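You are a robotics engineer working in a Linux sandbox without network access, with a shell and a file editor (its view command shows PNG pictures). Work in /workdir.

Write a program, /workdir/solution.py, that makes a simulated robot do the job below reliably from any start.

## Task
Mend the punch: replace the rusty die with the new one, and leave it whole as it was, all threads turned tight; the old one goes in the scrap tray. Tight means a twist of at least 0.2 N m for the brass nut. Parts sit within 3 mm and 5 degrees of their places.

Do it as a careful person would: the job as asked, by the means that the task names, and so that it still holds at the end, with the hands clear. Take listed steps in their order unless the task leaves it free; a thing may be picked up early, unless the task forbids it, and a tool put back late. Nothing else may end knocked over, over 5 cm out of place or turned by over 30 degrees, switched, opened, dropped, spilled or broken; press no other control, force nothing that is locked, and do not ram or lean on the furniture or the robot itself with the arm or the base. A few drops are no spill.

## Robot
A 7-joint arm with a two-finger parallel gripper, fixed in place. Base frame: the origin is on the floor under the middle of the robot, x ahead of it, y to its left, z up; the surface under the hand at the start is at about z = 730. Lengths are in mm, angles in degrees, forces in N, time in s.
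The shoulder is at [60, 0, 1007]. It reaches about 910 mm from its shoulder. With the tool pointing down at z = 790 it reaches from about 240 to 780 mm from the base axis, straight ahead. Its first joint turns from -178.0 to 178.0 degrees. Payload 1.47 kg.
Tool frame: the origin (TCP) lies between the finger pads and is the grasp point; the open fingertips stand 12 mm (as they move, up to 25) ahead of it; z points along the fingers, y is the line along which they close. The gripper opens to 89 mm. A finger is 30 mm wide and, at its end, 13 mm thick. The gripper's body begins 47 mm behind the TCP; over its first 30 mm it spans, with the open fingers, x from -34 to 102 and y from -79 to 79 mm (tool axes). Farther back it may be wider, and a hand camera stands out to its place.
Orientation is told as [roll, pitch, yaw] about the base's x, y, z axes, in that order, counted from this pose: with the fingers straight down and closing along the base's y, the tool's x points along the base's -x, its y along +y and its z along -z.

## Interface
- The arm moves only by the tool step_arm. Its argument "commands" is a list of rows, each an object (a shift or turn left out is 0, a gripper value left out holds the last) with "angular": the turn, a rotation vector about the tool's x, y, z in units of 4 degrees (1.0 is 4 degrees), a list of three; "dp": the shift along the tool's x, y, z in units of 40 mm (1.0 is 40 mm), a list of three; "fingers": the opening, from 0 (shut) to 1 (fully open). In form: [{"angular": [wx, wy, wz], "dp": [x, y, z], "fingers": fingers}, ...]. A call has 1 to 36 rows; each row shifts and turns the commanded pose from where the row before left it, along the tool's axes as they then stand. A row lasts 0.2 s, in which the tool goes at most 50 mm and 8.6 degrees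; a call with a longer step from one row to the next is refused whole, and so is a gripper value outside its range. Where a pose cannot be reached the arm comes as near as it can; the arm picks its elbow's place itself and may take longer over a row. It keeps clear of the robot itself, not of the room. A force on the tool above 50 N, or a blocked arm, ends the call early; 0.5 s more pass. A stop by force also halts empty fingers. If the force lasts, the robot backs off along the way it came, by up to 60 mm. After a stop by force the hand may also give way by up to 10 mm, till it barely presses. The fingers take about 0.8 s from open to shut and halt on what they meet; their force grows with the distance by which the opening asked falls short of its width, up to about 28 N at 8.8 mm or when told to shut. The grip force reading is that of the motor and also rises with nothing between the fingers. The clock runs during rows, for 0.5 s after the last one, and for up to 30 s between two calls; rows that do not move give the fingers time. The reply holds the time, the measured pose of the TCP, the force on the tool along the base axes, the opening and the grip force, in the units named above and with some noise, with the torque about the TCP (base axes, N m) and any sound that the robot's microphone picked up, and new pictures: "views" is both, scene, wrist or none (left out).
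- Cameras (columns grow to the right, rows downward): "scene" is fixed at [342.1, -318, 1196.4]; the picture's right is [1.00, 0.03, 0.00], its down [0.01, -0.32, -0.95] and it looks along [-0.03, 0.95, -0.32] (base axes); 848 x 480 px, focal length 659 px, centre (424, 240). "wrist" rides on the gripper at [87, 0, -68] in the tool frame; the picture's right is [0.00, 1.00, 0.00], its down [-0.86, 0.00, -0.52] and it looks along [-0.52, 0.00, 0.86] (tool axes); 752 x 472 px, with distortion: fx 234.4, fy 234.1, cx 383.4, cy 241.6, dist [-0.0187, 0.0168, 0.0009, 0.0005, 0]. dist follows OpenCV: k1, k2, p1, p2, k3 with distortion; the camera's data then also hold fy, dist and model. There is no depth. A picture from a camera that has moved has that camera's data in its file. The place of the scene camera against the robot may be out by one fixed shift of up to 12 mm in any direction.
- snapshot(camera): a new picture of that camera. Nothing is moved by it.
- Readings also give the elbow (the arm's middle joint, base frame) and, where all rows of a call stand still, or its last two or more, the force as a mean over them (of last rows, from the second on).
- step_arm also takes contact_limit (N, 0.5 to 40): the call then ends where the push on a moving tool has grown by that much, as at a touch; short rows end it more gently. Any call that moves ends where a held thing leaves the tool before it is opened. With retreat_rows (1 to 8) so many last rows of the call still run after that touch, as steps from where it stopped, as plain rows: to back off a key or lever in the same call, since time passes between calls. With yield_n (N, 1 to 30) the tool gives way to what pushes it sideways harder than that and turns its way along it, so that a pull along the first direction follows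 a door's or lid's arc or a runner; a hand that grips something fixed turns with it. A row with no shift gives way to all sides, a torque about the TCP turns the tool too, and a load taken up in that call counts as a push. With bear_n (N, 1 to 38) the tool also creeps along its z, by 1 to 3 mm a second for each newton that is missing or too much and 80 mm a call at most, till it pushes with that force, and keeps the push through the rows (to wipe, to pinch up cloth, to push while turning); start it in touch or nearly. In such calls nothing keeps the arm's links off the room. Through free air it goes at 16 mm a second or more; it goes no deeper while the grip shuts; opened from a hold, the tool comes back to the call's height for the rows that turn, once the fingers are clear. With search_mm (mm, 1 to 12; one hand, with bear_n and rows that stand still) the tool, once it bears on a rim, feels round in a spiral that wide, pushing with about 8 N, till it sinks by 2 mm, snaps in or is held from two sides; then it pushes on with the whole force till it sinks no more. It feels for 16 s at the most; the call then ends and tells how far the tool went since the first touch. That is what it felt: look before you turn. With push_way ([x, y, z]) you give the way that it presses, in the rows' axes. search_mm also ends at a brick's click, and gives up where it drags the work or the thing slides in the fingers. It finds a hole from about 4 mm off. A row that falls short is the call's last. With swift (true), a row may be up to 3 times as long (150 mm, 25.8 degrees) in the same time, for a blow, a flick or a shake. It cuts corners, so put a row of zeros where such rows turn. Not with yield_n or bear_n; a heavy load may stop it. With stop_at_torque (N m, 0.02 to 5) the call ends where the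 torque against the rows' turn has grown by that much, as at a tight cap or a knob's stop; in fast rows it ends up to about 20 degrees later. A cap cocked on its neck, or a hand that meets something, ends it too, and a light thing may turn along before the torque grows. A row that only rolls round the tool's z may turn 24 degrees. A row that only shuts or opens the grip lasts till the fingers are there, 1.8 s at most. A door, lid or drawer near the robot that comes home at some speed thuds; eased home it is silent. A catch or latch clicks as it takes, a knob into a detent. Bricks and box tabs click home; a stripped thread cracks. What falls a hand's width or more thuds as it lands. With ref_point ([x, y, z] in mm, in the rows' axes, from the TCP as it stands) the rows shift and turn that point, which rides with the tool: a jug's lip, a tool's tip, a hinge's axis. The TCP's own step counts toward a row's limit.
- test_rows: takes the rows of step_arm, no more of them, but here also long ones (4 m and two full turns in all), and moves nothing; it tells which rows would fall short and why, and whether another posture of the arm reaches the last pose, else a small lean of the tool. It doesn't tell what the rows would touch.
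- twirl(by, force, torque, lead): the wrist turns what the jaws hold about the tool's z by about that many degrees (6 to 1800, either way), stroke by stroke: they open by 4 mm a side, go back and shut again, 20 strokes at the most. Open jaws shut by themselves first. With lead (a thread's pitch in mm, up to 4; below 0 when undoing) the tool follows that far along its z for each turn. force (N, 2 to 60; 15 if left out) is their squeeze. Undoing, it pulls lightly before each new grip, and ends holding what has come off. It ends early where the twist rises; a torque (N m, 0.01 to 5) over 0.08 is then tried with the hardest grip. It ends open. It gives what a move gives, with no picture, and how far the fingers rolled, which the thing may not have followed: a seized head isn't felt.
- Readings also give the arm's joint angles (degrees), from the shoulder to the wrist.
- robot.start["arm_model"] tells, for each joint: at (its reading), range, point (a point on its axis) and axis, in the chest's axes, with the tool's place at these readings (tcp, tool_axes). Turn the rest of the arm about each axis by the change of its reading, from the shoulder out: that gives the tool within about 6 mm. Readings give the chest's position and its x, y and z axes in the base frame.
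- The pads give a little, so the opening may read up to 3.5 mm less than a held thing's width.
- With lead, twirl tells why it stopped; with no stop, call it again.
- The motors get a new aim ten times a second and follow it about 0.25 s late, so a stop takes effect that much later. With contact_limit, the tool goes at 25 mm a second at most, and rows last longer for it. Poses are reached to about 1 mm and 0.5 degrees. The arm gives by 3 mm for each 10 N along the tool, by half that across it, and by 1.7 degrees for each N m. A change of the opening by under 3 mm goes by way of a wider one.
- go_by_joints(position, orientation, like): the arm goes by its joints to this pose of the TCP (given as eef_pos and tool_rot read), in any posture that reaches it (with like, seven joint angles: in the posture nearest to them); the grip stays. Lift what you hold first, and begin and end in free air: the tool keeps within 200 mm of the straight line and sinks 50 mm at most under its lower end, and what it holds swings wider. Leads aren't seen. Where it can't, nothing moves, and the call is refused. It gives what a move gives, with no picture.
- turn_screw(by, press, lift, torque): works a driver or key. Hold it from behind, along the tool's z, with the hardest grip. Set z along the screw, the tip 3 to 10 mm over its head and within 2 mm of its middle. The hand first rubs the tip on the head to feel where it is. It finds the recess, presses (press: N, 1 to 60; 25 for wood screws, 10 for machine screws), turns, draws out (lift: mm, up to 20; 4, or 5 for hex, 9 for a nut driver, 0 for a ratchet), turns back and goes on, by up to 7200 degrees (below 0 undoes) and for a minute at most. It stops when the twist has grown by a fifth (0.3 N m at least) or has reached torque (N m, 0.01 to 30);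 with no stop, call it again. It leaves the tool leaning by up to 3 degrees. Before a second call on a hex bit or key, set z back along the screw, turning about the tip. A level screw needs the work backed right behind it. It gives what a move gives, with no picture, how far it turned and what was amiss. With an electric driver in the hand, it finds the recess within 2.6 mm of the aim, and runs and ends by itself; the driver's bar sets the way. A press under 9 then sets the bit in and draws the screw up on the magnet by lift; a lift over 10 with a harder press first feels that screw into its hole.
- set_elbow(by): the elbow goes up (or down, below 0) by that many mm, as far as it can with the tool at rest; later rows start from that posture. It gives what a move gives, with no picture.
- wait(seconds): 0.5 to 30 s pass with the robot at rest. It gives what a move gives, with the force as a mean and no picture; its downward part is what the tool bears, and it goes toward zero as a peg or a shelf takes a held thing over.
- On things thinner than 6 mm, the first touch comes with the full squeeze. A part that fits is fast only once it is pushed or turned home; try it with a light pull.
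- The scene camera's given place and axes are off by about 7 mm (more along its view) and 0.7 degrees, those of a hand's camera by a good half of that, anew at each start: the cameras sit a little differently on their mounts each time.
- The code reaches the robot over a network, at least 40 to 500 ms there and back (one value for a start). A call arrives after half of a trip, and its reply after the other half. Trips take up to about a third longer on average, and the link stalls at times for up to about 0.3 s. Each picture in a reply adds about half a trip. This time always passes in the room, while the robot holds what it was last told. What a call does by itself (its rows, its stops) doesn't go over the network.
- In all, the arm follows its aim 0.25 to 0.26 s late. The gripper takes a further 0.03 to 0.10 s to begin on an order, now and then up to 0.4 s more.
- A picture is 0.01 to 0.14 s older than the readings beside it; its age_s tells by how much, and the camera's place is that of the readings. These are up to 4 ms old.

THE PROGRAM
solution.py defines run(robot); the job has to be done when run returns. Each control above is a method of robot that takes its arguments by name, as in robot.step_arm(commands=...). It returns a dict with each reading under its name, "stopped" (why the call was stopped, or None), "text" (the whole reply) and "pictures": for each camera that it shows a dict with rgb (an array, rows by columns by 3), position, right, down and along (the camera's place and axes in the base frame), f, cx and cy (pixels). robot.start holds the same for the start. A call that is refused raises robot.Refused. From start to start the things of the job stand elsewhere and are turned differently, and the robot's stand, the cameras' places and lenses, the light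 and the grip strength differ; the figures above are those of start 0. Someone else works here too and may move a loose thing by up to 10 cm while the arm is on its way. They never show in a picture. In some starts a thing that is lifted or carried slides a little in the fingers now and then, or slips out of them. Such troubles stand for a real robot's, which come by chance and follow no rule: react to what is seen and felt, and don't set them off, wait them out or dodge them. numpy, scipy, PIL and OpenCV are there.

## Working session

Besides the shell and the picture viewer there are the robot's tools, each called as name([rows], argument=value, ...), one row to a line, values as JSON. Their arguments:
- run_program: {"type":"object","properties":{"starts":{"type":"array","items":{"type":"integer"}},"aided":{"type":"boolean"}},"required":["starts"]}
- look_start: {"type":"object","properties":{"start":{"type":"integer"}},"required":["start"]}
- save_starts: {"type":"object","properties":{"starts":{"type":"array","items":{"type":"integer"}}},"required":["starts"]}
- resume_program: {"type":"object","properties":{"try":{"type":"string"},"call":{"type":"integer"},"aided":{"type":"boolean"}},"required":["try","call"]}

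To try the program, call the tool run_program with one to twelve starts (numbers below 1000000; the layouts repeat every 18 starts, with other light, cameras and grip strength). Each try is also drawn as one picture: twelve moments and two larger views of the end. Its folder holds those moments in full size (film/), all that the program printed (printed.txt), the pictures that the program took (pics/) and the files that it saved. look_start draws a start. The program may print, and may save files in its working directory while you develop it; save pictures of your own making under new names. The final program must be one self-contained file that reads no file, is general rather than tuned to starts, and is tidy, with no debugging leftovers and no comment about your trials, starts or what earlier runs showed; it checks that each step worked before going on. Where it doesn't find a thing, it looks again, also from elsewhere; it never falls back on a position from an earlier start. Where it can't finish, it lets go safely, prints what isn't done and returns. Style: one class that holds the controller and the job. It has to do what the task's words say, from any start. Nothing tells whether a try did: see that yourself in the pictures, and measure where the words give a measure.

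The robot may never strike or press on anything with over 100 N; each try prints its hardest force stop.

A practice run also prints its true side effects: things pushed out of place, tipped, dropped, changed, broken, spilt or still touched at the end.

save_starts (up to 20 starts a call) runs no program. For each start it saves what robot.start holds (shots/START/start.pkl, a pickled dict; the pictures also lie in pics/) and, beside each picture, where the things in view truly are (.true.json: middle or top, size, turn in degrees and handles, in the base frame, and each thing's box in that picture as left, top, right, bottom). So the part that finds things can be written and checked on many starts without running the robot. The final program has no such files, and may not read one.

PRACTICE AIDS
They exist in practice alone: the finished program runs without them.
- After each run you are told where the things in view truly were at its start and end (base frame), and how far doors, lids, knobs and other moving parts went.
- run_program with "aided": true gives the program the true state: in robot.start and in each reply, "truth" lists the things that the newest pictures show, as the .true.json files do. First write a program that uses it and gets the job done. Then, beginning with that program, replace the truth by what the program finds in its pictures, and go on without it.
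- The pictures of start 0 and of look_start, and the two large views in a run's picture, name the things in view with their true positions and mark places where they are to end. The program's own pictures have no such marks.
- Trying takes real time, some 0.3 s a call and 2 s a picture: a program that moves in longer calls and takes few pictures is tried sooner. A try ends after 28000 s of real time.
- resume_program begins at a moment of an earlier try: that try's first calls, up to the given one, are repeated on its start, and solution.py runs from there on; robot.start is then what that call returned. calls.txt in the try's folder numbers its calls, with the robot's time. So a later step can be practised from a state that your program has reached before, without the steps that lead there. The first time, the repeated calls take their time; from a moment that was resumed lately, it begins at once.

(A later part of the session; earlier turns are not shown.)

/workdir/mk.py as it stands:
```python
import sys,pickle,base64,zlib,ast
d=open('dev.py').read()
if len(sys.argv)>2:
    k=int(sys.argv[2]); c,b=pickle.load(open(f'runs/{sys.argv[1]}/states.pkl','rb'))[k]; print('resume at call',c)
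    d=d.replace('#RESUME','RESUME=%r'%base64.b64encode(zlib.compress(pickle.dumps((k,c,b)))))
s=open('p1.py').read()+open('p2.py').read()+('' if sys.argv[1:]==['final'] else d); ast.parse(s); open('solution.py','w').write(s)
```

run_program(starts=[120,121,122,123,124,125,126,127,128,130,131,132], aided=true)

```text
start 120: the program ran to its end; ended at 665 s after 356 calls; force stops 0; side effects: punch head on the floor; picture: runs/029_start120/film.png
truly, at the start (base frame, mm): die middle [286.0, 609.0, 739.0], turned 112.0 degrees; stripper pad middle [198.0, 467.0, 777.0], turned -45.0 degrees; punch head middle [198.0, 467.0, 795.0], turned -45.0 degrees; brass nut middle [163.0, 502.0, 803.0], turned -45.0 degrees; brass nut middle [233.0, 431.0, 803.0], turned -45.0 degrees; rusty die middle [198.0, 467.0, 761.0], turned -45.0 degrees; scrap tray top [99.0, 721.0, 734.0], turned -45.0 degrees
truly, at the end (base frame, mm): die middle [370.0, 335.0, 760.0], turned -87.0 degrees; stripper pad middle [273.0, 227.0, 737.0], turned -31.0 degrees; brass nut middle [-17.0, 696.0, 737.0], turned -135.0 degrees; brass nut middle [49.0, 534.0, 737.0], turned 119.0 degrees; rusty die middle [290.0, 326.0, 739.0], turned 157.0 degrees; leaflet middle [420.0, 738.0, 863.0], turned -36.0 degrees
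nut wild [-200.   22.] -> [-314.   10.    7.] 0
nut wild [-156.    0.] -> [-153.  -57.    7.] 180
new die wild [209.   6.] -> [215.  29.  30.] 90
head level [-93.   6.] -> [-208. -299. -710.] 114
pad wild [185.  15.] -> [197. -86.   7.] 180
rusty die wild [72. -3.] -> [164. -34.   9.] 180
The punch has its new die, and the rusty one is in the scrap tray.

start 121: the program ran to its end; ended at 620 s after 325 calls; force stops 0; side effects: punch die worn was dropped, not set down; picture: runs/029_start121/film.png
truly, at the start (base frame, mm): die middle [350.0, 172.0, 739.0], turned 73.0 degrees; stripper pad middle [269.0, 396.0, 777.0], turned -45.0 degrees; punch head middle [269.0, 396.0, 795.0], turned -45.0 degrees; brass nut middle [233.0, 431.0, 803.0], turned -45.0 degrees; brass nut middle [304.0, 361.0, 803.0], turned -45.0 degrees; rusty die middle [269.0, 396.0, 761.0], turned -45.0 degrees; scrap tray top [170.0, 651.0, 734.0], turned -45.0 degrees
truly, at the end (base frame, mm): die middle [304.0, 653.0, 739.0], turned 158.0 degrees; stripper pad middle [135.0, 513.0, 745.0], turned -39.0 degrees; punch head middle [46.0, 538.0, 752.0], turned -90.0 degrees; brass nut middle [206.0, 487.0, 738.0], turned -178.0 degrees; brass nut middle [353.0, 309.0, 744.0], turned -132.0 degrees; rusty die middle [160.0, 584.0, 739.0], turned -43.0 degrees; scrap tray top [189.0, 673.0, 734.0], turned -28.0 degrees; scrap tray middle [189.0, 673.0, 745.0], turned -28.0 degrees; leaflet middle [448.0, 719.0, 863.0], turned -52.0 degrees
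nut level [-108.   22.] -> [-110.   21.    7.] 0
nut level [102.  -2.] -> [121.  -2.  14.] 90
new die level [-42.  21.] -> [-157.  207.    9.] 0
head wild [-200.    7.] -> [-258.  -56.   22.] 90
pad wild [-207.    2.] -> [-184.    4.   15.] 7
rusty die wild [-191.    5.] -> [-210.   56.    9.] 0
The punch has its new die, and the rusty one is in the scrap tray.

start 122: the program ran to its end; ended at 625 s after 339 calls; force stops 0; side effects: punch die worn was dropped, not set down; picture: runs/029_start122/film.png
truly, at the start (base frame, mm): die middle [497.0, 460.0, 739.0], turned -28.0 degrees; stripper pad middle [304.0, 502.0, 777.0], turned -45.0 degrees; punch head middle [304.0, 502.0, 795.0], turned -45.0 degrees; brass nut middle [269.0, 537.0, 803.0], turned -45.0 degrees; brass nut middle [339.0, 467.0, 803.0], turned -45.0 degrees; rusty die middle [304.0, 502.0, 761.0], turned -45.0 degrees; scrap tray top [205.0, 757.0, 734.0], turned -45.0 degrees
truly, at the end (base frame, mm): die middle [287.0, 702.0, 739.0], turned -93.0 degrees; stripper pad middle [333.0, 378.0, 741.0], turned -2.0 degrees; punch head middle [511.0, 361.0, 752.0], turned -125.0 degrees; brass nut middle [418.0, 685.0, 737.0], turned 0.0 degrees; brass nut middle [434.0, 414.0, 737.0], turned -117.0 degrees; rusty die middle [444.0, 393.0, 748.0], turned -60.0 degrees; leaflet middle [544.0, 705.0, 863.0], turned -52.0 degrees
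nut wild [-65.   3.] -> [-48. 210.   7.] 0
nut wild [213.  25.] -> [155.  30.   7.] 180
Trying again: the new die slipped out of the fingers.
new die level [-80.  35.] -> [-153.  129.    9.] 180
head wild [204.   8.] -> [247.  46.  22.] 180
pad level [111. -16.] -> [121. -45.  13.] 15
rusty die wild [180.  13.] -> [177.  22.  18.] 18
The punch has its new die, and the rusty one is in the scrap tray.

start 123: the program ran to its end; ended at 614 s after 337 calls; force stops 0; side effects: punch die worn was dropped, not set down; picture: runs/029_start123/film.png
truly, at the start (base frame, mm): die middle [382.0, 280.0, 739.0], turned -155.0 degrees; stripper pad middle [233.0, 502.0, 777.0], turned -45.0 degrees; punch head middle [233.0, 502.0, 795.0], turned -45.0 degrees; brass nut middle [198.0, 537.0, 803.0], turned -45.0 degrees; brass nut middle [269.0, 467.0, 803.0], turned -45.0 degrees; rusty die middle [233.0, 502.0, 761.0], turned -45.0 degrees; scrap tray top [134.0, 757.0, 734.0], turned -45.0 degrees
truly, at the end (base frame, mm): die middle [97.0, 669.0, 739.0], turned -131.0 degrees; stripper pad middle [147.0, 574.0, 771.0], turned -49.0 degrees; punch head middle [164.0, 667.0, 756.0], turned -138.0 degrees; brass nut middle [89.0, 618.0, 737.0], turned -98.0 degrees; brass nut middle [95.0, 665.0, 737.0], turned 142.0 degrees; rusty die middle [120.0, 655.0, 765.0], turned -57.0 degrees; scrap tray top [167.0, 795.0, 734.0], turned -16.0 degrees; scrap tray middle [167.0, 795.0, 745.0], turned -16.0 degrees; leaflet middle [542.0, 706.0, 863.0], turned -40.0 degrees
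nut level [-71. -13.] -> [-183.  -14.    7.] 180
nut wild [-197.   37.] -> [-189.    7.   13.] 152
new die level [-78.   4.] -> [-213.   18.   15.] 15
head wild [-182.   32.] -> [-154.   63.   22.] 0
pad level [-71.   0.] -> [-88.  -7.  52.] 48
rusty die wild [-174.    8.] -> [-188.   28.   35.] 16
The punch has its new die, and the rusty one is in the scrap tray.

start 124: the program ran to its end; ended at 614 s after 320 calls; force stops 0; side effects: punch die worn was dropped, not set down; picture: runs/029_start124/film.png
truly, at the start (base frame, mm): die middle [488.0, -33.0, 739.0], turned 80.0 degrees; stripper pad middle [420.0, 190.0, 777.0], turned -90.0 degrees; punch head middle [420.0, 190.0, 795.0], turned -90.0 degrees; brass nut middle [420.0, 240.0, 803.0], turned -90.0 degrees; brass nut middle [420.0, 140.0, 803.0], turned -90.0 degrees; rusty die middle [420.0, 190.0, 761.0], turned -90.0 degrees; scrap tray top [530.0, 440.0, 734.0], turned -90.0 degrees
truly, at the end (base frame, mm): die middle [460.0, -49.0, 739.0], turned 81.0 degrees; stripper pad middle [431.0, 4.0, 761.0], turned -67.0 degrees; punch head middle [476.0, 29.0, 752.0], turned 14.0 degrees; brass nut middle [520.0, 170.0, 744.0], turned 83.0 degrees; brass nut middle [412.0, -15.0, 737.0], turned -171.0 degrees; rusty die middle [466.0, -31.0, 773.0], turned -81.0 degrees; scrap tray top [530.0, 440.0, 734.0], turned -90.0 degrees; leaflet middle [651.0, 90.0, 863.0], turned -85.0 degrees
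nut level [-62.  22.] -> [ 19. 100.  14.] 90
nut level [99. -0.] -> [205.  -6.   7.] 180
new die wild [198.  39.] -> [239.  41.   9.] 0
head wild [219.  24.] -> [168.  58.  23.] 3
pad wild [172.  37.] -> [190.  23.  33.] 3
rusty die wild [179.  36.] -> [221.  47.  43.] 6
The punch has its new die, and the rusty one is in the scrap tray.

start 125: the program ran to its end; ended at 326 s after 185 calls; force stops 0; side effects: none; picture: runs/029_start125/film.png
truly, at the start (base frame, mm): die middle [594.0, 463.0, 739.0], turned -118.0 degrees; stripper pad middle [269.0, 537.0, 777.0], turned -45.0 degrees; punch head middle [269.0, 537.0, 795.0], turned -45.0 degrees; brass nut middle [233.0, 573.0, 803.0], turned -45.0 degrees; brass nut middle [304.0, 502.0, 803.0], turned -45.0 degrees; rusty die middle [269.0, 537.0, 761.0], turned -45.0 degrees; scrap tray top [170.0, 792.0, 734.0], turned -45.0 degrees
truly, at the end (base frame, mm): die middle [594.0, 463.0, 739.0], turned -118.0 degrees; stripper pad middle [269.0, 538.0, 777.0], turned -45.0 degrees; punch head middle [269.0, 538.0, 795.0], turned -45.0 degrees; brass nut middle [129.0, 656.0, 737.0], turned -105.0 degrees; brass nut middle [371.0, 435.0, 737.0], turned -145.0 degrees; rusty die middle [269.0, 538.0, 761.0], turned -45.0 degrees; scrap tray top [170.0, 792.0, 734.0], turned -45.0 degrees; leaflet middle [461.0, 815.0, 863.0], turned -30.0 degrees
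nut level [-78. -14.] -> [-183.  -15.    7.] 180
Stopped: the nut slipped out of the fingers. Not done: n, d, h, p, r.

start 126: the program ran to its end; ended at 664 s after 317 calls; force stops 0; side effects: punch die worn was dropped, not set down; punch pad was dropped, not set down; punch head was dropped, not set down; picture: runs/029_start126/film.png
truly, at the start (base frame, mm): die middle [464.0, 469.0, 739.0], turned -152.0 degrees; stripper pad middle [304.0, 431.0, 777.0], turned -45.0 degrees; punch head middle [304.0, 431.0, 795.0], turned -45.0 degrees; brass nut middle [269.0, 467.0, 803.0], turned -45.0 degrees; brass nut middle [339.0, 396.0, 803.0], turned -45.0 degrees; rusty die middle [304.0, 431.0, 761.0], turned -45.0 degrees; scrap tray top [205.0, 686.0, 734.0], turned -45.0 degrees; leaflet middle [579.0, 583.0, 863.0], turned -47.0 degrees
truly, at the end (base frame, mm): die middle [374.0, 278.0, 739.0], turned 13.0 degrees; stripper pad middle [468.0, 369.0, 737.0], turned -22.0 degrees; brass nut middle [427.0, 335.0, 737.0], turned -74.0 degrees; rusty die middle [484.0, 188.0, 739.0], turned 42.0 degrees; leaflet middle [579.0, 583.0, 863.0], turned -47.0 degrees
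nut wild [156.  12.] -> [133.   6.   7.] 180
nut wild [177.  31.] -> [182.   7.   7.] 0
new die wild [214.   8.] -> [158. -59.   9.] 180
head wild [50. 13.] -> [ 15. 181.  22.] 0
pad wild [182.  10.] -> [163.  69.   7.] 0
rusty die wild [174.   3.] -> [299. -45.   9.] 180
The punch has its new die, and the rusty one is in the scrap tray.

start 127: the program ran to its end; ended at 564 s after 311 calls; force stops 0; side effects: punch die worn was dropped, not set down; picture: runs/029_start127/film.png
truly, at the start (base frame, mm): die middle [387.0, 403.0, 739.0], turned 139.0 degrees; stripper pad middle [198.0, 537.0, 777.0], turned -45.0 degrees; punch head middle [198.0, 537.0, 795.0], turned -45.0 degrees; brass nut middle [163.0, 573.0, 803.0], turned -45.0 degrees; brass nut middle [233.0, 502.0, 803.0], turned -45.0 degrees; rusty die middle [198.0, 537.0, 761.0], turned -45.0 degrees; scrap tray top [302.0, 623.0, 734.0], turned -130.0 degrees
truly, at the end (base frame, mm): 
nut wild [-165.   37.] -> [-95. -77.   7.] 180
nut level [97. 23.] -> [187.   5.   7.] 180
new die wild [65.  7.] -> [ 126. -145.    9.] 0
head level [-41.  31.] -> [-46.  66.  22.] 94
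pad level [-113.   -6.] -> [-168.   43.    7.] 180
lost rusty die
The punch has its new die, and the rusty one is in the scrap tray.

start 128: the program ran to its end; ended at 655 s after 322 calls; force stops 0; side effects: punch die worn was dropped, not set down; picture: runs/029_start128/film.png
truly, at the start (base frame, mm): die middle [340.0, 408.0, 739.0], turned -115.0 degrees; stripper pad middle [163.0, 502.0, 777.0], turned -45.0 degrees; punch head middle [163.0, 502.0, 795.0], turned -45.0 degrees; brass nut middle [127.0, 537.0, 803.0], turned -45.0 degrees; brass nut middle [198.0, 467.0, 803.0], turned -45.0 degrees; rusty die middle [163.0, 502.0, 761.0], turned -45.0 degrees; scrap tray top [63.0, 757.0, 734.0], turned -45.0 degrees
truly, at the end (base frame, mm): die middle [107.0, 648.0, 747.0], turned -140.0 degrees; stripper pad middle [-52.0, 570.0, 737.0], turned -40.0 degrees; punch head middle [118.0, 714.0, 758.0], turned 35.0 degrees; brass nut middle [68.0, 635.0, 737.0], turned -103.0 degrees; brass nut middle [323.0, 370.0, 744.0], turned 0.0 degrees; rusty die middle [236.0, 734.0, 755.0], turned -61.0 degrees; scrap tray top [57.0, 788.0, 734.0], turned -44.0 degrees; scrap tray middle [57.0, 788.0, 745.0], turned -44.0 degrees; leaflet middle [417.0, 670.0, 863.0], turned -56.0 degrees
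nut level [-97.  29.] -> [-158.   27.    7.] 180
nut level [76. -8.] -> [208.  21.  13.] 90
new die level [-103.   23.] -> [-147.   55.   18.] 161
head wild [-159.   15.] -> [-181.  118.   28.] 28
pad wild [-75.  11.] -> [-200. -104.    7.] 180
rusty die level [-42.  15.] -> [-112.  216.   25.] 90
The punch has its new die, and the rusty one is in the scrap tray.

start 130: the program ran to its end; ended at 624 s after 345 calls; force stops 0; side effects: punch die worn was dropped, not set down; picture: runs/029_start130/film.png
truly, at the start (base frame, mm): die middle [282.0, 573.0, 739.0], turned 150.0 degrees; stripper pad middle [127.0, 537.0, 777.0], turned -45.0 degrees; punch head middle [127.0, 537.0, 795.0], turned -45.0 degrees; brass nut middle [92.0, 573.0, 803.0], turned -45.0 degrees; brass nut middle [163.0, 502.0, 803.0], turned -45.0 degrees; rusty die middle [127.0, 537.0, 761.0], turned -45.0 degrees; scrap tray top [28.0, 792.0, 734.0], turned -45.0 degrees
truly, at the end (base frame, mm): die middle [243.0, 344.0, 739.0], turned 153.0 degrees; stripper pad middle [-74.0, 513.0, 737.0], turned -34.0 degrees; punch head middle [56.0, 664.0, 753.0], turned -40.0 degrees; brass nut middle [5.0, 622.0, 737.0], turned -44.0 degrees; brass nut middle [304.0, 503.0, 737.0], turned 52.0 degrees; rusty die middle [-34.0, 577.0, 739.0], turned -84.0 degrees; scrap tray top [50.0, 824.0, 734.0], turned -28.0 degrees; scrap tray middle [50.0, 824.0, 745.0], turned -28.0 degrees
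nut level [-75. -18.] -> [-146.  -24.    7.] 180
nut wild [152.  31.] -> [150. 101.   7.] 180
Trying again: the new die slipped out of the fingers.
Trying again: the new die slipped out of the fingers.
new die wild [207.   8.] -> [219. -55.   9.] 180
head wild [-152.    6.] -> [-139.   39.   23.] 1
pad level [-84. -25.] -> [-107. -106.    7.] 180
rusty die level [-71. -24.] -> [-142.  -86.    9.] 180
The punch has its new die, and the rusty one is in the scrap tray.

start 131: the program ran to its end; ended at 629 s after 322 calls; force stops 0; side effects: punch nut on the floor; punch nut on the floor; picture: runs/029_start131/film.png
truly, at the start (base frame, mm): die middle [519.0, 403.0, 739.0], turned 50.0 degrees; stripper pad middle [304.0, 431.0, 777.0], turned -45.0 degrees; punch head middle [304.0, 431.0, 795.0], turned -45.0 degrees; brass nut middle [269.0, 467.0, 803.0], turned -45.0 degrees; brass nut middle [339.0, 396.0, 803.0], turned -45.0 degrees; rusty die middle [304.0, 431.0, 761.0], turned -45.0 degrees; scrap tray top [205.0, 686.0, 734.0], turned -45.0 degrees; scrap tray middle [205.0, 686.0, 745.0], turned -45.0 degrees
truly, at the end (base frame, mm): die middle [374.0, 288.0, 739.0], turned -34.0 degrees; stripper pad middle [176.0, 579.0, 737.0], turned -61.0 degrees; punch head middle [302.0, 551.0, 752.0], turned 31.0 degrees; brass nut middle [1404.0, -554.0, 14.0], turned 155.0 degrees; rusty die middle [634.0, 183.0, 739.0], turned -111.0 degrees; scrap tray top [216.0, 700.0, 734.0], turned -35.0 degrees
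nut wild [194.   6.] -> [195.   8.   7.] 0
nut wild [ 63. -16.] -> [1475.   79. -716.] 90
new die wild [201.   4.] -> [158.  19.   9.] 180
head level [-98.  25.] -> [-86.  83.  22.] 180
pad wild [-184.   21.] -> [-195.   14.    7.] 0
rusty die wild [176.  34.] -> [409.  57.   9.] 0
The punch has its new die, and the rusty one is in the scrap tray.

start 132: the program ran to its end; ended at 651 s after 324 calls; force stops 0; side effects: punch die worn was dropped, not set down; picture: runs/029_start132/film.png
truly, at the start (base frame, mm): die middle [461.0, 437.0, 739.0], turned -70.0 degrees; stripper pad middle [198.0, 537.0, 777.0], turned -45.0 degrees; punch head middle [198.0, 537.0, 795.0], turned -45.0 degrees; brass nut middle [163.0, 573.0, 803.0], turned -45.0 degrees; brass nut middle [233.0, 502.0, 803.0], turned -45.0 degrees; rusty die middle [198.0, 537.0, 761.0], turned -45.0 degrees; scrap tray top [99.0, 792.0, 734.0], turned -45.0 degrees; scrap tray middle [99.0, 792.0, 745.0], turned -45.0 degrees
truly, at the end (base frame, mm): die middle [68.0, 805.0, 743.0], turned -161.0 degrees; stripper pad middle [373.0, 404.0, 737.0], turned -95.0 degrees; punch head middle [174.0, 407.0, 752.0], turned -28.0 degrees; brass nut middle [129.0, 598.0, 745.0], turned 170.0 degrees; brass nut middle [265.0, 476.0, 745.0], turned -144.0 degrees; rusty die middle [261.0, 630.0, 739.0], turned 152.0 degrees; leaflet middle [432.0, 707.0, 863.0], turned -47.0 degrees; scrap tray middle [90.0, 789.0, 745.0], turned -48.0 degrees
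nut level [-91.  -6.] -> [-92.  -6.  15.] 0
nut level [89.  6.] -> [91.  4. 15.] 0
new die wild [-218.   23.] -> [-281.   97.   13.] 0
head level [102.   6.] -> [  75. -109.   22.] 180
pad wild [177.  27.] -> [202.  30.   7.] 0
rusty die wild [174.  19.] -> [-21. 110.   9.] 180
The punch has its new die, and the rusty one is in the scrap tray.
```

```bash
cd /workdir && wc -l p1.py p2.py dev.py mk.py && cat p1.py
```

```text
  466 p1.py
  760 p2.py
   63 dev.py
    6 mk.py
 1295 total
"""Replace the rusty die of the punch with the new one.

Lengths are in mm, angles in degrees, forces in N; poses are 4 x 4 matrices. The "hand" frame
is the tool frame turned so that z points up: a level hand and the part that it holds have
the same axes, the fingers close along y and the camera rides on the -x side.
"""
from contextlib import suppress
from types import SimpleNamespace as Record

import cv2
import numpy as np
from scipy import fft, ndimage
from scipy.spatial.transform import Rotation

# ---------------------------------------------------------------------------- geometry

UP = np.array([0.0, 0.0, 1.0])
FLIP = np.diag([-1.0, 1.0, -1.0, 1.0])  # between the hand frame and the tool frame
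inv, norm = np.linalg.inv, np.linalg.norm


def pose(position=(0, 0, 0), turn=(0, 0, 0)):
    """The pose with this position and rotation vector."""
    result = np.eye(4)
    result[:3, :3] = Rotation.from_rotvec(np.array(turn, float), degrees=True).as_matrix()
    result[:3, 3] = position
    return result


def level(x=0.0, y=0.0, z=0.0, yaw=0.0):
    return pose((x, y, z), UP * yaw)


def apply(frame, points):
    return np.asarray(points, float) @ frame[:3, :3].T + frame[:3, 3]


def lifted(frame, by):
    return level(z=by) @ frame


def wrap(angle):
    return (angle + 180) % 360 - 180


def lean_of(frame):
    """The shortest rotation that takes the vertical to the frame's z axis."""
    axis = np.cross(UP, frame[:3, 2])
    return axis * np.degrees(np.arctan2(norm(axis), frame[2, 2])) / max(norm(axis), 1e-9)


def yaw_of(frame):
    upright = pose(turn=-lean_of(frame)) @ frame
    return np.degrees(np.arctan2(upright[1, 0], upright[0, 0]))


def rotation_of(frame):
    return Rotation.from_matrix(frame[:3, :3]).as_rotvec(degrees=True)


def gap(a, b):
    """The horizontal distance between two poses."""
    return norm(a[:2, 3] - b[:2, 3])


def at_height(xy, z):
    return np.concatenate([xy, np.broadcast_to(z, xy.shape[:-1])[..., None]], -1)


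def box(a, b, x=0.0, y=0.0):
    return np.array([(a, b), (-a, b), (-a, -b), (a, -b)], float) + (x, y)


def disc(radius, x=0.0, y=0.0):
    angles = np.linspace(0, 2 * np.pi, int(np.clip(3 * radius, 14, 32)), endpoint=False)
    return radius * np.c_[np.cos(angles), np.sin(angles)] + (x, y)


def mirrored(tip, *corners):
    """An outline that is symmetric about x, from its tip on +x and its corners on +y."""
    return np.array([(tip, 0), *corners, *[(x, -y) for x, y in corners[::-1]]], float)


def inside(outline, xy, margin=0.0):
    """Which points lie in a convex, anticlockwise outline that is grown by the margin."""
    sides = np.roll(outline, -1, 0) - outline
    normals = np.c_[sides[:, 1], -sides[:, 0]] / norm(sides, axis=1)[:, None]
    return (xy @ normals.T <= (outline * normals).sum(1) + margin).all(-1)


def rim(outline, corner=2.0):
    """Evenly spread points on an outline, short of its corners, and their outward normals."""
    points, normals = [], []
    for a, b in zip(outline, np.roll(outline, -1, 0)):
        length = norm(b - a)
        along, skip = (b - a) / length, min(corner, length / 4)
        count = int(np.clip((length - 2 * skip) / 1.8, 1, 40))
        steps = skip + (np.arange(count) + 0.5) / count * (length - 2 * skip)
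        points.append(a + steps[:, None] * along)
        normals.append(np.tile((along[1], -along[0]), (count, 1)))
    return np.vstack(points), np.vstack(normals)


def solid(outline, bottom, top, *holes):
    return Record(outline=outline, bottom=bottom, top=top, holes=holes)


def edge(outline, top, bottom=None, shiny=False, corner=2.0):
    """A line to look for. A matt side is seen by its silhouette, a shiny one by its top."""
    xy, normals = rim(outline, corner)
    bottom = top if bottom is None else bottom
    return Record(tops=at_height(xy, top), bottoms=at_height(xy, bottom),
                  normals=normals, shiny=shiny)


def paint(colours, z, outline, *holes):
    """An area that shows one of these colours."""
    reach = np.abs(outline).max()
    steps = np.arange(-reach, reach, max(1.5, np.ptp(outline, axis=0).min() / 25))
    xy = np.stack(np.meshgrid(steps, steps), -1).reshape(-1, 2)
    keep = inside(outline, xy, -1.5)
    for hole in holes:
        keep &= ~inside(hole, xy, 1.5)
    return Record(colours=colours.split(), points=at_height(xy[keep], z))


def hidden(solids, points, eye):
    """Which points the solids hide from an eye above them."""
    result = np.zeros(len(points), bool)
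    slope = (eye - points)[:, :2] / np.maximum(eye[2] - points[:, 2:], 1e-3)
    for body in solids:
        for z in np.linspace(body.bottom, body.top, 6):
            xy = points[:, :2] + slope * (z - points[:, 2:])
            hit = (z > points[:, 2] + 0.5) & (z < eye[2]) & inside(body.outline, xy, -0.15)
            for hole in body.holes:
                hit &= ~inside(hole, xy, 0.15)
            result |= hit
    return result


def fingertip(opening):
    """How far the fingertips stand below the hand's origin."""
    return np.interp(opening, (0, 27, 36, 49, 67, 89), (24.6, 25, 24.7, 23, 19.6, 11.8))


def gripper(opening):
    """The solids of the gripper in the hand frame, a little too large."""
    tip, inner = -fingertip(opening), opening / 2 - 1
    solids = [solid(box(25, 80), 47, 52)]
    for side in (1, -1):
        solids.append(solid(box(17, 8.5, 0, side * (inner + 8.5)), tip - 2, tip + 24))
        solids.append(solid(box(22, 20, 0, side * (inner + 20)), tip + 24, 47))
    return solids


def underside(solids):
    """Points all over the undersides of these solids."""
    points = []
    for body in solids:
        steps = [np.linspace(low, high, int((high - low) / 8) + 2)
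                 for low, high in zip(body.outline.min(0), body.outline.max(0))]
        xy = np.stack(np.meshgrid(*steps), -1).reshape(-1, 2)
        xy = np.vstack([body.outline, xy[inside(body.outline, xy, 0.1)]])
        points.append(at_height(xy, body.bottom))
    return np.vstack(points)


def hand_underside(opening):
    """Points on the fingertips, and points under the rest of the hand and its camera."""
    tip, middle = -fingertip(opening), opening / 2 + 6
    tips = [solid(box(15, 6, 0, side * middle), tip, 0) for side in (1, -1)]
    links = [solid(box(20, 14, 0, side * (middle + 10)), tip + 30, 0) for side in (1, -1)]
    body = [solid(box(68, 79, -34), 47, 0), solid(box(12, 40, -108), 75, 0)]
    return underside(tips), underside(links + body)


# ---------------------------------------------------------------------------- the parts
# Each part has its origin in the middle of its underside; the +x end of a tag is pointed.

POSTS = (-50.0, 50.0)
POST_HOLES = [disc(5.5, x) for x in POSTS]
DIE_TAG = mirrored(18.2, (16.2, 9.2), (11.2, 15.3), (-18, 11.6))
PAD_TAG = mirrored(19.4, (17.2, 9.7), (11.9, 16.3), (-19.5, 11.8))
ARROW = np.array([(-35.9, 0), (-22, -7.9), (-22, 7.9)])



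def shape_of(solids, edges=(), paints=(), face=0, turn=360, width=0, grip=0, slack=1.2):
    """A model. Its face is the height of its main outline, and a turn by so many degrees maps it
    onto itself (0: any). The fingers close on its width, with the hand at the height of the grip.
    The slack is how many pixels its edges may be out.
    """
    return Record(solids=solids, edges=edges, paints=paints, face=face, turn=turn, width=width,
                  grip=grip, slack=slack, low=underside(solids))


PUNCH = shape_of(
    [solid(box(95, 50), 0, 6), solid(box(72, 36), 6, 22), solid(box(65, 26), 22, 66),
     solid(disc(15), 78, 88), solid(box(19, 10, 0, -42), 6, 22),
     *[solid(disc(13.1, x), 71, 81) for x in POSTS]],
    [edge(box(95, 50), 6, 0), *[edge(disc(13.1, x), 81, 71) for x in POSTS],
     *[edge(disc(4.1, x), 80.5) for x in POSTS]],
    [paint('green', 6, box(95, 50), box(72, 60)), paint('red', 66, ARROW),
     *[paint('brass', 81, disc(13, x), disc(4, x)) for x in POSTS]],
    face=6)
BASE = shape_of(
    [solid(box(95, 50), 0, 12), solid(box(72, 36), 6, 22), solid(box(37, 32), 22, 30, box(21, 40)),
     *[solid(disc(4, x), 22, 80) for x in POSTS]])
NUT = shape_of(
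    [solid(disc(13.1), 5, 15), solid(disc(8), 0, 5)],
    [edge(disc(13.1), 15, 5), edge(disc(4.15), 15)],
    [paint('brass', 15, disc(13.1), disc(4.2))],
    face=15, turn=0, width=26.4, grip=27.5)
HEAD = shape_of(
    [solid(box(64, 22), 11, 23), solid(box(18, 15), 0, 11), solid(disc(8), 23, 36),
     solid(disc(15), 36, 45)],
    [edge(box(64, 22), 23, 11, True), edge(ARROW, 23), *[edge(hole, 23) for hole in POST_HOLES]],
    [paint('steel', 23, box(64, 22), ARROW, *POST_HOLES), paint('red', 23, ARROW),
     paint('steel', 23, -ARROW)],
    face=23, width=44, grip=36)
PAD = shape_of(
    [solid(box(64, 25), 0, 14)],
    [edge(box(64, 25), 14, 0), edge(PAD_TAG, 14), *[edge(hole, 14) for hole in POST_HOLES]],
    [paint('red', 14, box(64, 25), PAD_TAG, *POST_HOLES)],
    face=14, width=50, grip=25.5)
NEW_DIE, RUSTY_DIE = (shape_of(
    [solid(box(30, 25), 0, 18)],
    [edge(box(30, 25), 18, 0, True), edge(DIE_TAG, 18, corner=1)],
    [paint(colours, 18, box(30, 25), DIE_TAG)],
    face=18, width=50, grip=27) for colours in ('steel wood', 'rust'))
TRAY = shape_of(
    [solid(box(64.3, 54.3), 0, 30, box(60, 50)), solid(box(60, 50), 0, 4)],
    [edge(box(64.3, 54.3), 30, 0, corner=12)],
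    [paint('blue', 30, box(64, 54), box(45, 35))],
    face=30, turn=180, slack=2.5)

# ---------------------------------------------------------------------------- vision


def colour_masks(rgb):
    """Which pixels have which colour, judged by ratios that shade and exposure leave alone."""
    red, green, blue = cv2.split(np.log(cv2.blur(rgb.astype(np.float32), (3, 3)) + 4))
    warm, yellow = red - green, green - blue
    return {'red': warm > 0.55, 'blue': yellow < -0.25,
            'green': (warm < -0.07) & (yellow > 0.02) & (green < 5),
            'brass': (warm > 0.02) & (warm < 0.55) & (yellow > 0.58),
            'wood': (abs(warm - 0.16) < 0.1) & (yellow > 0.13) & (yellow < 0.46) & (green > 4.2),
            'rust': (warm > 0.26) & (warm < 1.0) & (yellow > 0.1),
            'steel': (abs(warm - 0.04) < 0.14) & (abs(yellow) < 0.22) & (green > 3.7)}


def make_view(picture, hand=None, cover=()):
    """A picture with its camera. For the wrist camera, the solids in the hand cover part of it."""
    camera = pose(picture['position'])
    camera[:3, :3] = np.array([picture['right'], picture['down'], picture['along']]).T
    rgb = np.asarray(picture['rgb'])
    return Record(rgb=rgb.astype(np.float32), masks=colour_masks(rgb), camera=camera, hand=hand,
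                  mount=np.eye(4), cover=cover, dist=picture.get('dist', np.zeros(5)),
                  focal=np.array([picture['f'], picture.get('fy', picture['f'])]),
                  centre=np.array([picture['cx'], picture['cy']]))


def eye_of(view):
    return (view.camera @ view.mount)[:3, 3]


def project(view, points, mount=None):
    local = apply(inv(view.camera @ (view.mount if mount is None else mount)), points)
    depth = np.maximum(local[..., 2], 1.0)
    x, y = np.clip(local[..., 0] / depth, -3, 3), np.clip(local[..., 1] / depth, -3, 3)
    k1, k2, p1, p2, k3 = view.dist
    square = x * x + y * y
    radial = 1 + square * (k1 + square * (k2 + square * k3))
    bent = np.stack([x * radial + 2 * p1 * x * y + p2 * (square + 2 * x * x),
                     y * radial + p1 * (square + 2 * y * y) + 2 * p2 * x * y], -1)
    return np.where(local[..., 2:] > 1, bent * view.focal + view.centre, -100.0)


def sample(image, pixels):
    """The image at a two-dimensional array of pixel positions."""
    return cv2.remap(np.asarray(image, np.float32), pixels.astype(np.float32), None,
                     cv2.INTER_LINEAR)


def in_sight(view, points):
    """Which points are in the picture and not behind the gripper."""
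    pixels = project(view, points)
    seen = ((pixels > 4) & (pixels < np.array(view.rgb.shape[1::-1]) - 5)).all(-1)
    if view.hand is not None:
        to_hand = inv(view.hand)
        seen[seen] = ~hidden(view.cover, apply(to_hand, points[seen]),
                             apply(to_hand, eye_of(view)))
    return seen


def visible(view, shape, place, points):
    eye = apply(inv(place), eye_of(view))
    return in_sight(view, apply(place, points)) & ~hidden(shape.solids, points, eye)


def visible_edges(view, shape, place):
    """The shape's edge points that this view shows clearly, and their directions."""
    eye = apply(inv(place), eye_of(view))
    points, tangents = [], []
    for line in shape.edges:
        ray, wall = eye - line.tops, (line.tops - line.bottoms)[:, 2]
        side = (ray[:, :2] * line.normals).sum(1) * wall * view.focal[0] / (ray ** 2).sum(1)
        keep = (side < 0.7) | (side > 3) | (not line.shiny)  # two close edges blur into one
        points.append(np.where((side[:, None] > 0) & (not line.shiny), line.bottoms, line.tops)[keep])
        tangents.append(at_height(line.normals[keep, ::-1] * (-1, 1), 0))
    points, tangents = np.vstack(points), np.vstack(tangents)
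    seen = visible(view, shape, place, points)
    return points[seen], tangents[seen]


def nearest_edges(view, points, tangents, reach):
    """Search across each projected point: the edge's pixel, its normal and its contrast."""
    pixels = project(view, points)
    along = project(view, points + 0.1 * tangents) - pixels
    along /= np.maximum(norm(along, axis=1, keepdims=True), 1e-9)
    across = along[:, ::-1] * (1, -1)
    steps = np.arange(-reach - 1, reach + 1.01, 0.5)
    line = pixels[:, None] + across[:, None] * steps[:, None]
    profile = sum(sample(view.rgb, line + along[:, None] * shift) for shift in (-1, 0, 1)) / 3
    slope = norm(profile[:, 2:] - profile[:, :-2], axis=2)
    before, here, after, steps = slope[:, :-2], slope[:, 1:-1], slope[:, 2:], steps[2:-2]
    peaks = here * (here >= before) * (here >= after)
    best = np.arange(len(points)), (np.sqrt(peaks) * np.exp(-(steps / reach) ** 2)).argmax(1)
    bend = np.minimum(before[best] - 2 * here[best] + after[best], -1e-6)
    offset = steps[best[1]] + np.clip(0.25 * (before[best] - after[best]) / bend, -0.5, 0.5)
    return pixels + across * offset[:, None], across, peaks[best]


def paint_match(views, shape, place):
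    """The share of the right colour in the shape's worst matching area."""
    shares = []
    for area in shape.paints:
        hits = []
        for view in views:
            points = area.points[visible(view, shape, place, area.points)]
            columns, rows = project(view, apply(place, points)).round().astype(int).T
            hits.extend(np.any([view.masks[name][rows, columns] for name in area.colours], 0))
        if len(hits) > 0.2 * len(area.points):
            shares.append(np.mean(hits))
    return min(shares, default=0.0)


FLAT = (5, 5, 0, 0, 0, 5)  # how far a fit may move a part: shifts, then turns, in its own axes
LOOSE = (5, 5, 4, 5, 8, 5)
RIGID = (0, 0, 0, 0, 0, 0)
ZOOM = (0, 0, 8, 0, 0, 0)  # the same for the camera on its mount
MOUNT = (4, 4, 6, 0.4, 0.4, 0.4)


def match_edges(view, shape, place, reach):
    """Pair the shape's edge points with the edges that the picture shows near them."""
    points, tangents = visible_edges(view, shape, place)
    if len(points) < 15:
        return []
    pixels, normals, contrast = nearest_edges(view, apply(place, points),
                                              tangents @ place[:3, :3].T, reach)
    return [Record(view=view, points=points, pixels=pixels, normals=normals,
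                   weights=np.clip(contrast / 8 - 0.5, 0, 1))]


def fit(views, shape, place, freedom=FLAT, mount_freedom=RIGID, reaches=(12, 7, 4, 2.5, 2), pairs=()):
    """Move the shape, and the camera on its mount if allowed, onto the edges in the views.

    Pairs from earlier fits, if given, stand in for the first search.
    """
    spread = np.array([*freedom, *mount_freedom], float)
    spread[5] *= shape.turn > 0
    free, change = np.flatnonzero(spread), np.zeros(12)
    prior, first_place, first_mount = 1 / spread[free] ** 2, place, views[0].mount

    def state(x):
        return first_place @ pose(x[:3], x[3:6]), first_mount @ pose(x[6:9], x[9:])

    def errors(x):
        trial, mount = state(x)
        return np.concatenate([((project(pair.view, apply(trial, pair.points), mount) - pair.pixels)
                                * pair.normals).sum(1) for pair in pairs])

    for turn, reach in enumerate(reaches):
        if turn or not pairs:
            pairs = [pair for view in views for pair in match_edges(view, shape, place, reach)]
        if not pairs:
            return Record(place=place, score=0.0, pairs=[])
        contrast = np.concatenate([pair.weights for pair in pairs])
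        slopes = (np.array([errors(change + 0.01 * np.eye(12)[k]) for k in free])
                  - errors(change)) / 0.01
        for _ in range(5):
            error = errors(change)
            weighted = slopes * contrast / (1 + (4 * error / reach) ** 2)
            change[free] -= np.linalg.solve(weighted @ slopes.T + np.diag(prior),
                                            weighted @ error + prior * change[free])
        place, mount = state(change)
        views = [Record(**{**vars(view), 'mount': mount}) for view in views]
    support = np.mean(contrast * np.exp(-(errors(change) / shape.slack) ** 2))
    seen = len(contrast) / sum(len(line.tops) for line in shape.edges)
    score = support * min(1.0, seen / 0.45) * min(1.0, paint_match(views, shape, place) / 0.6)
    return Record(place=place, mount=mount, score=score, pairs=pairs)


def best_fit(view, shape, places, *freedoms):
    """The best of the fits from these first guesses, each also tried turned to its near match."""
    turns = {0, shape.turn / 2}
    fits = [fit([view], shape, place @ level(yaw=turn), *freedoms)
            for place in places for turn in turns]
    return max(fits, key=lambda found: found.score, default=Record(place=None, score=0.0))


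def scan(view, shape, centre, radius, floor, count=4):
    """Likely places for the shape standing at this height, found in a top view of the area."""
    size = np.abs(shape.solids[0].outline).max()
    cell = np.clip(size / 25, 1.2, 3.0)
    cells = fft.next_fast_len(int(2 * (radius + size) / cell))
    steps = (np.arange(cells) - cells // 2) * cell
    ground = at_height(np.stack(np.meshgrid(steps, steps), -1) + centre[:2], floor + shape.face)
    pixels = project(view, ground)
    top = sample(cv2.GaussianBlur(view.rgb, (0, 0), 0.8), pixels)
    gradient = (cv2.Sobel(top, -1, 1, 0) + 1j * cv2.Sobel(top, -1, 0, 1)) / 8
    lines = (gradient ** 2).sum(-1)  # squared, so that an edge's sign does not count
    lines = ndimage.gaussian_filter(lines / (np.abs(lines) + 40), 0.7)
    area = shape.paints[0]
    colour = sample(np.any([view.masks[name] for name in area.colours], 0), pixels)
    spectra = [fft.fft2(image.astype(np.complex64)) for image in (lines, colour)]
    flat = [line for line in shape.edges if line.tops[0, 2] == shape.face]
    xy = np.vstack([line.tops for line in flat]) @ (1, 1j, 0)
    normals = np.vstack([line.normals for line in flat]) @ (1, 1j)

    def correlate(spectrum, points, values):
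        stencil = np.zeros((cells, cells), np.complex64)
        index = np.round(points / cell)
        np.add.at(stencil, (index.imag.astype(int), index.real.astype(int)), values / len(points))
        return fft.ifft2(spectrum * fft.fft2(stencil).conj()).real

    best, yaws = np.zeros((cells, cells)), np.zeros((cells, cells))
    for yaw in np.arange(0, 180 if shape.turn else 1, 5.0):
        turn = np.exp(1j * np.radians(yaw))
        score = correlate(spectra[0], xy * turn, (normals * turn) ** 2)
        score *= np.clip(correlate(spectra[1], area.points[:, :2] @ (1, 1j) * turn, 1) / 0.6, 0, 1)
        yaws[score > best], best = yaw, np.maximum(best, score)
    best[np.hypot(*np.meshgrid(steps, steps)) > radius] = 0
    peaks = np.argwhere((best == ndimage.maximum_filter(best, int(size / cell))) & (best > 0.12))
    peaks = sorted(map(tuple, peaks), key=lambda peak: -best[peak])[:count]
    return [level(*ground[peak][:2], floor, yaws[peak]) for peak in peaks]


def resting_fit(view, shape, places):
    """Fit the shape at the height and tilt of the guesses, unless the picture clearly differs."""
    flat = best_fit(view, shape, places)
    if not flat.score:
        return flat
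    loose = fit([view], shape, flat.place, LOOSE, reaches=(7, 4, 2.5, 2))
    return loose if loose.score > flat.score + 0.07 else flat


def bench_around(view, shape, place):
    """The share of bare bench in a ring around a part."""
    xy, normals = rim(shape.solids[0].outline)
    ring = at_height(xy + 14 * normals, 0)
    ring = apply(place, ring[visible(view, shape, place, ring)])
    return sample(view.masks['wood'], project(view, ring[None])).mean() if len(ring) else 0.0
```

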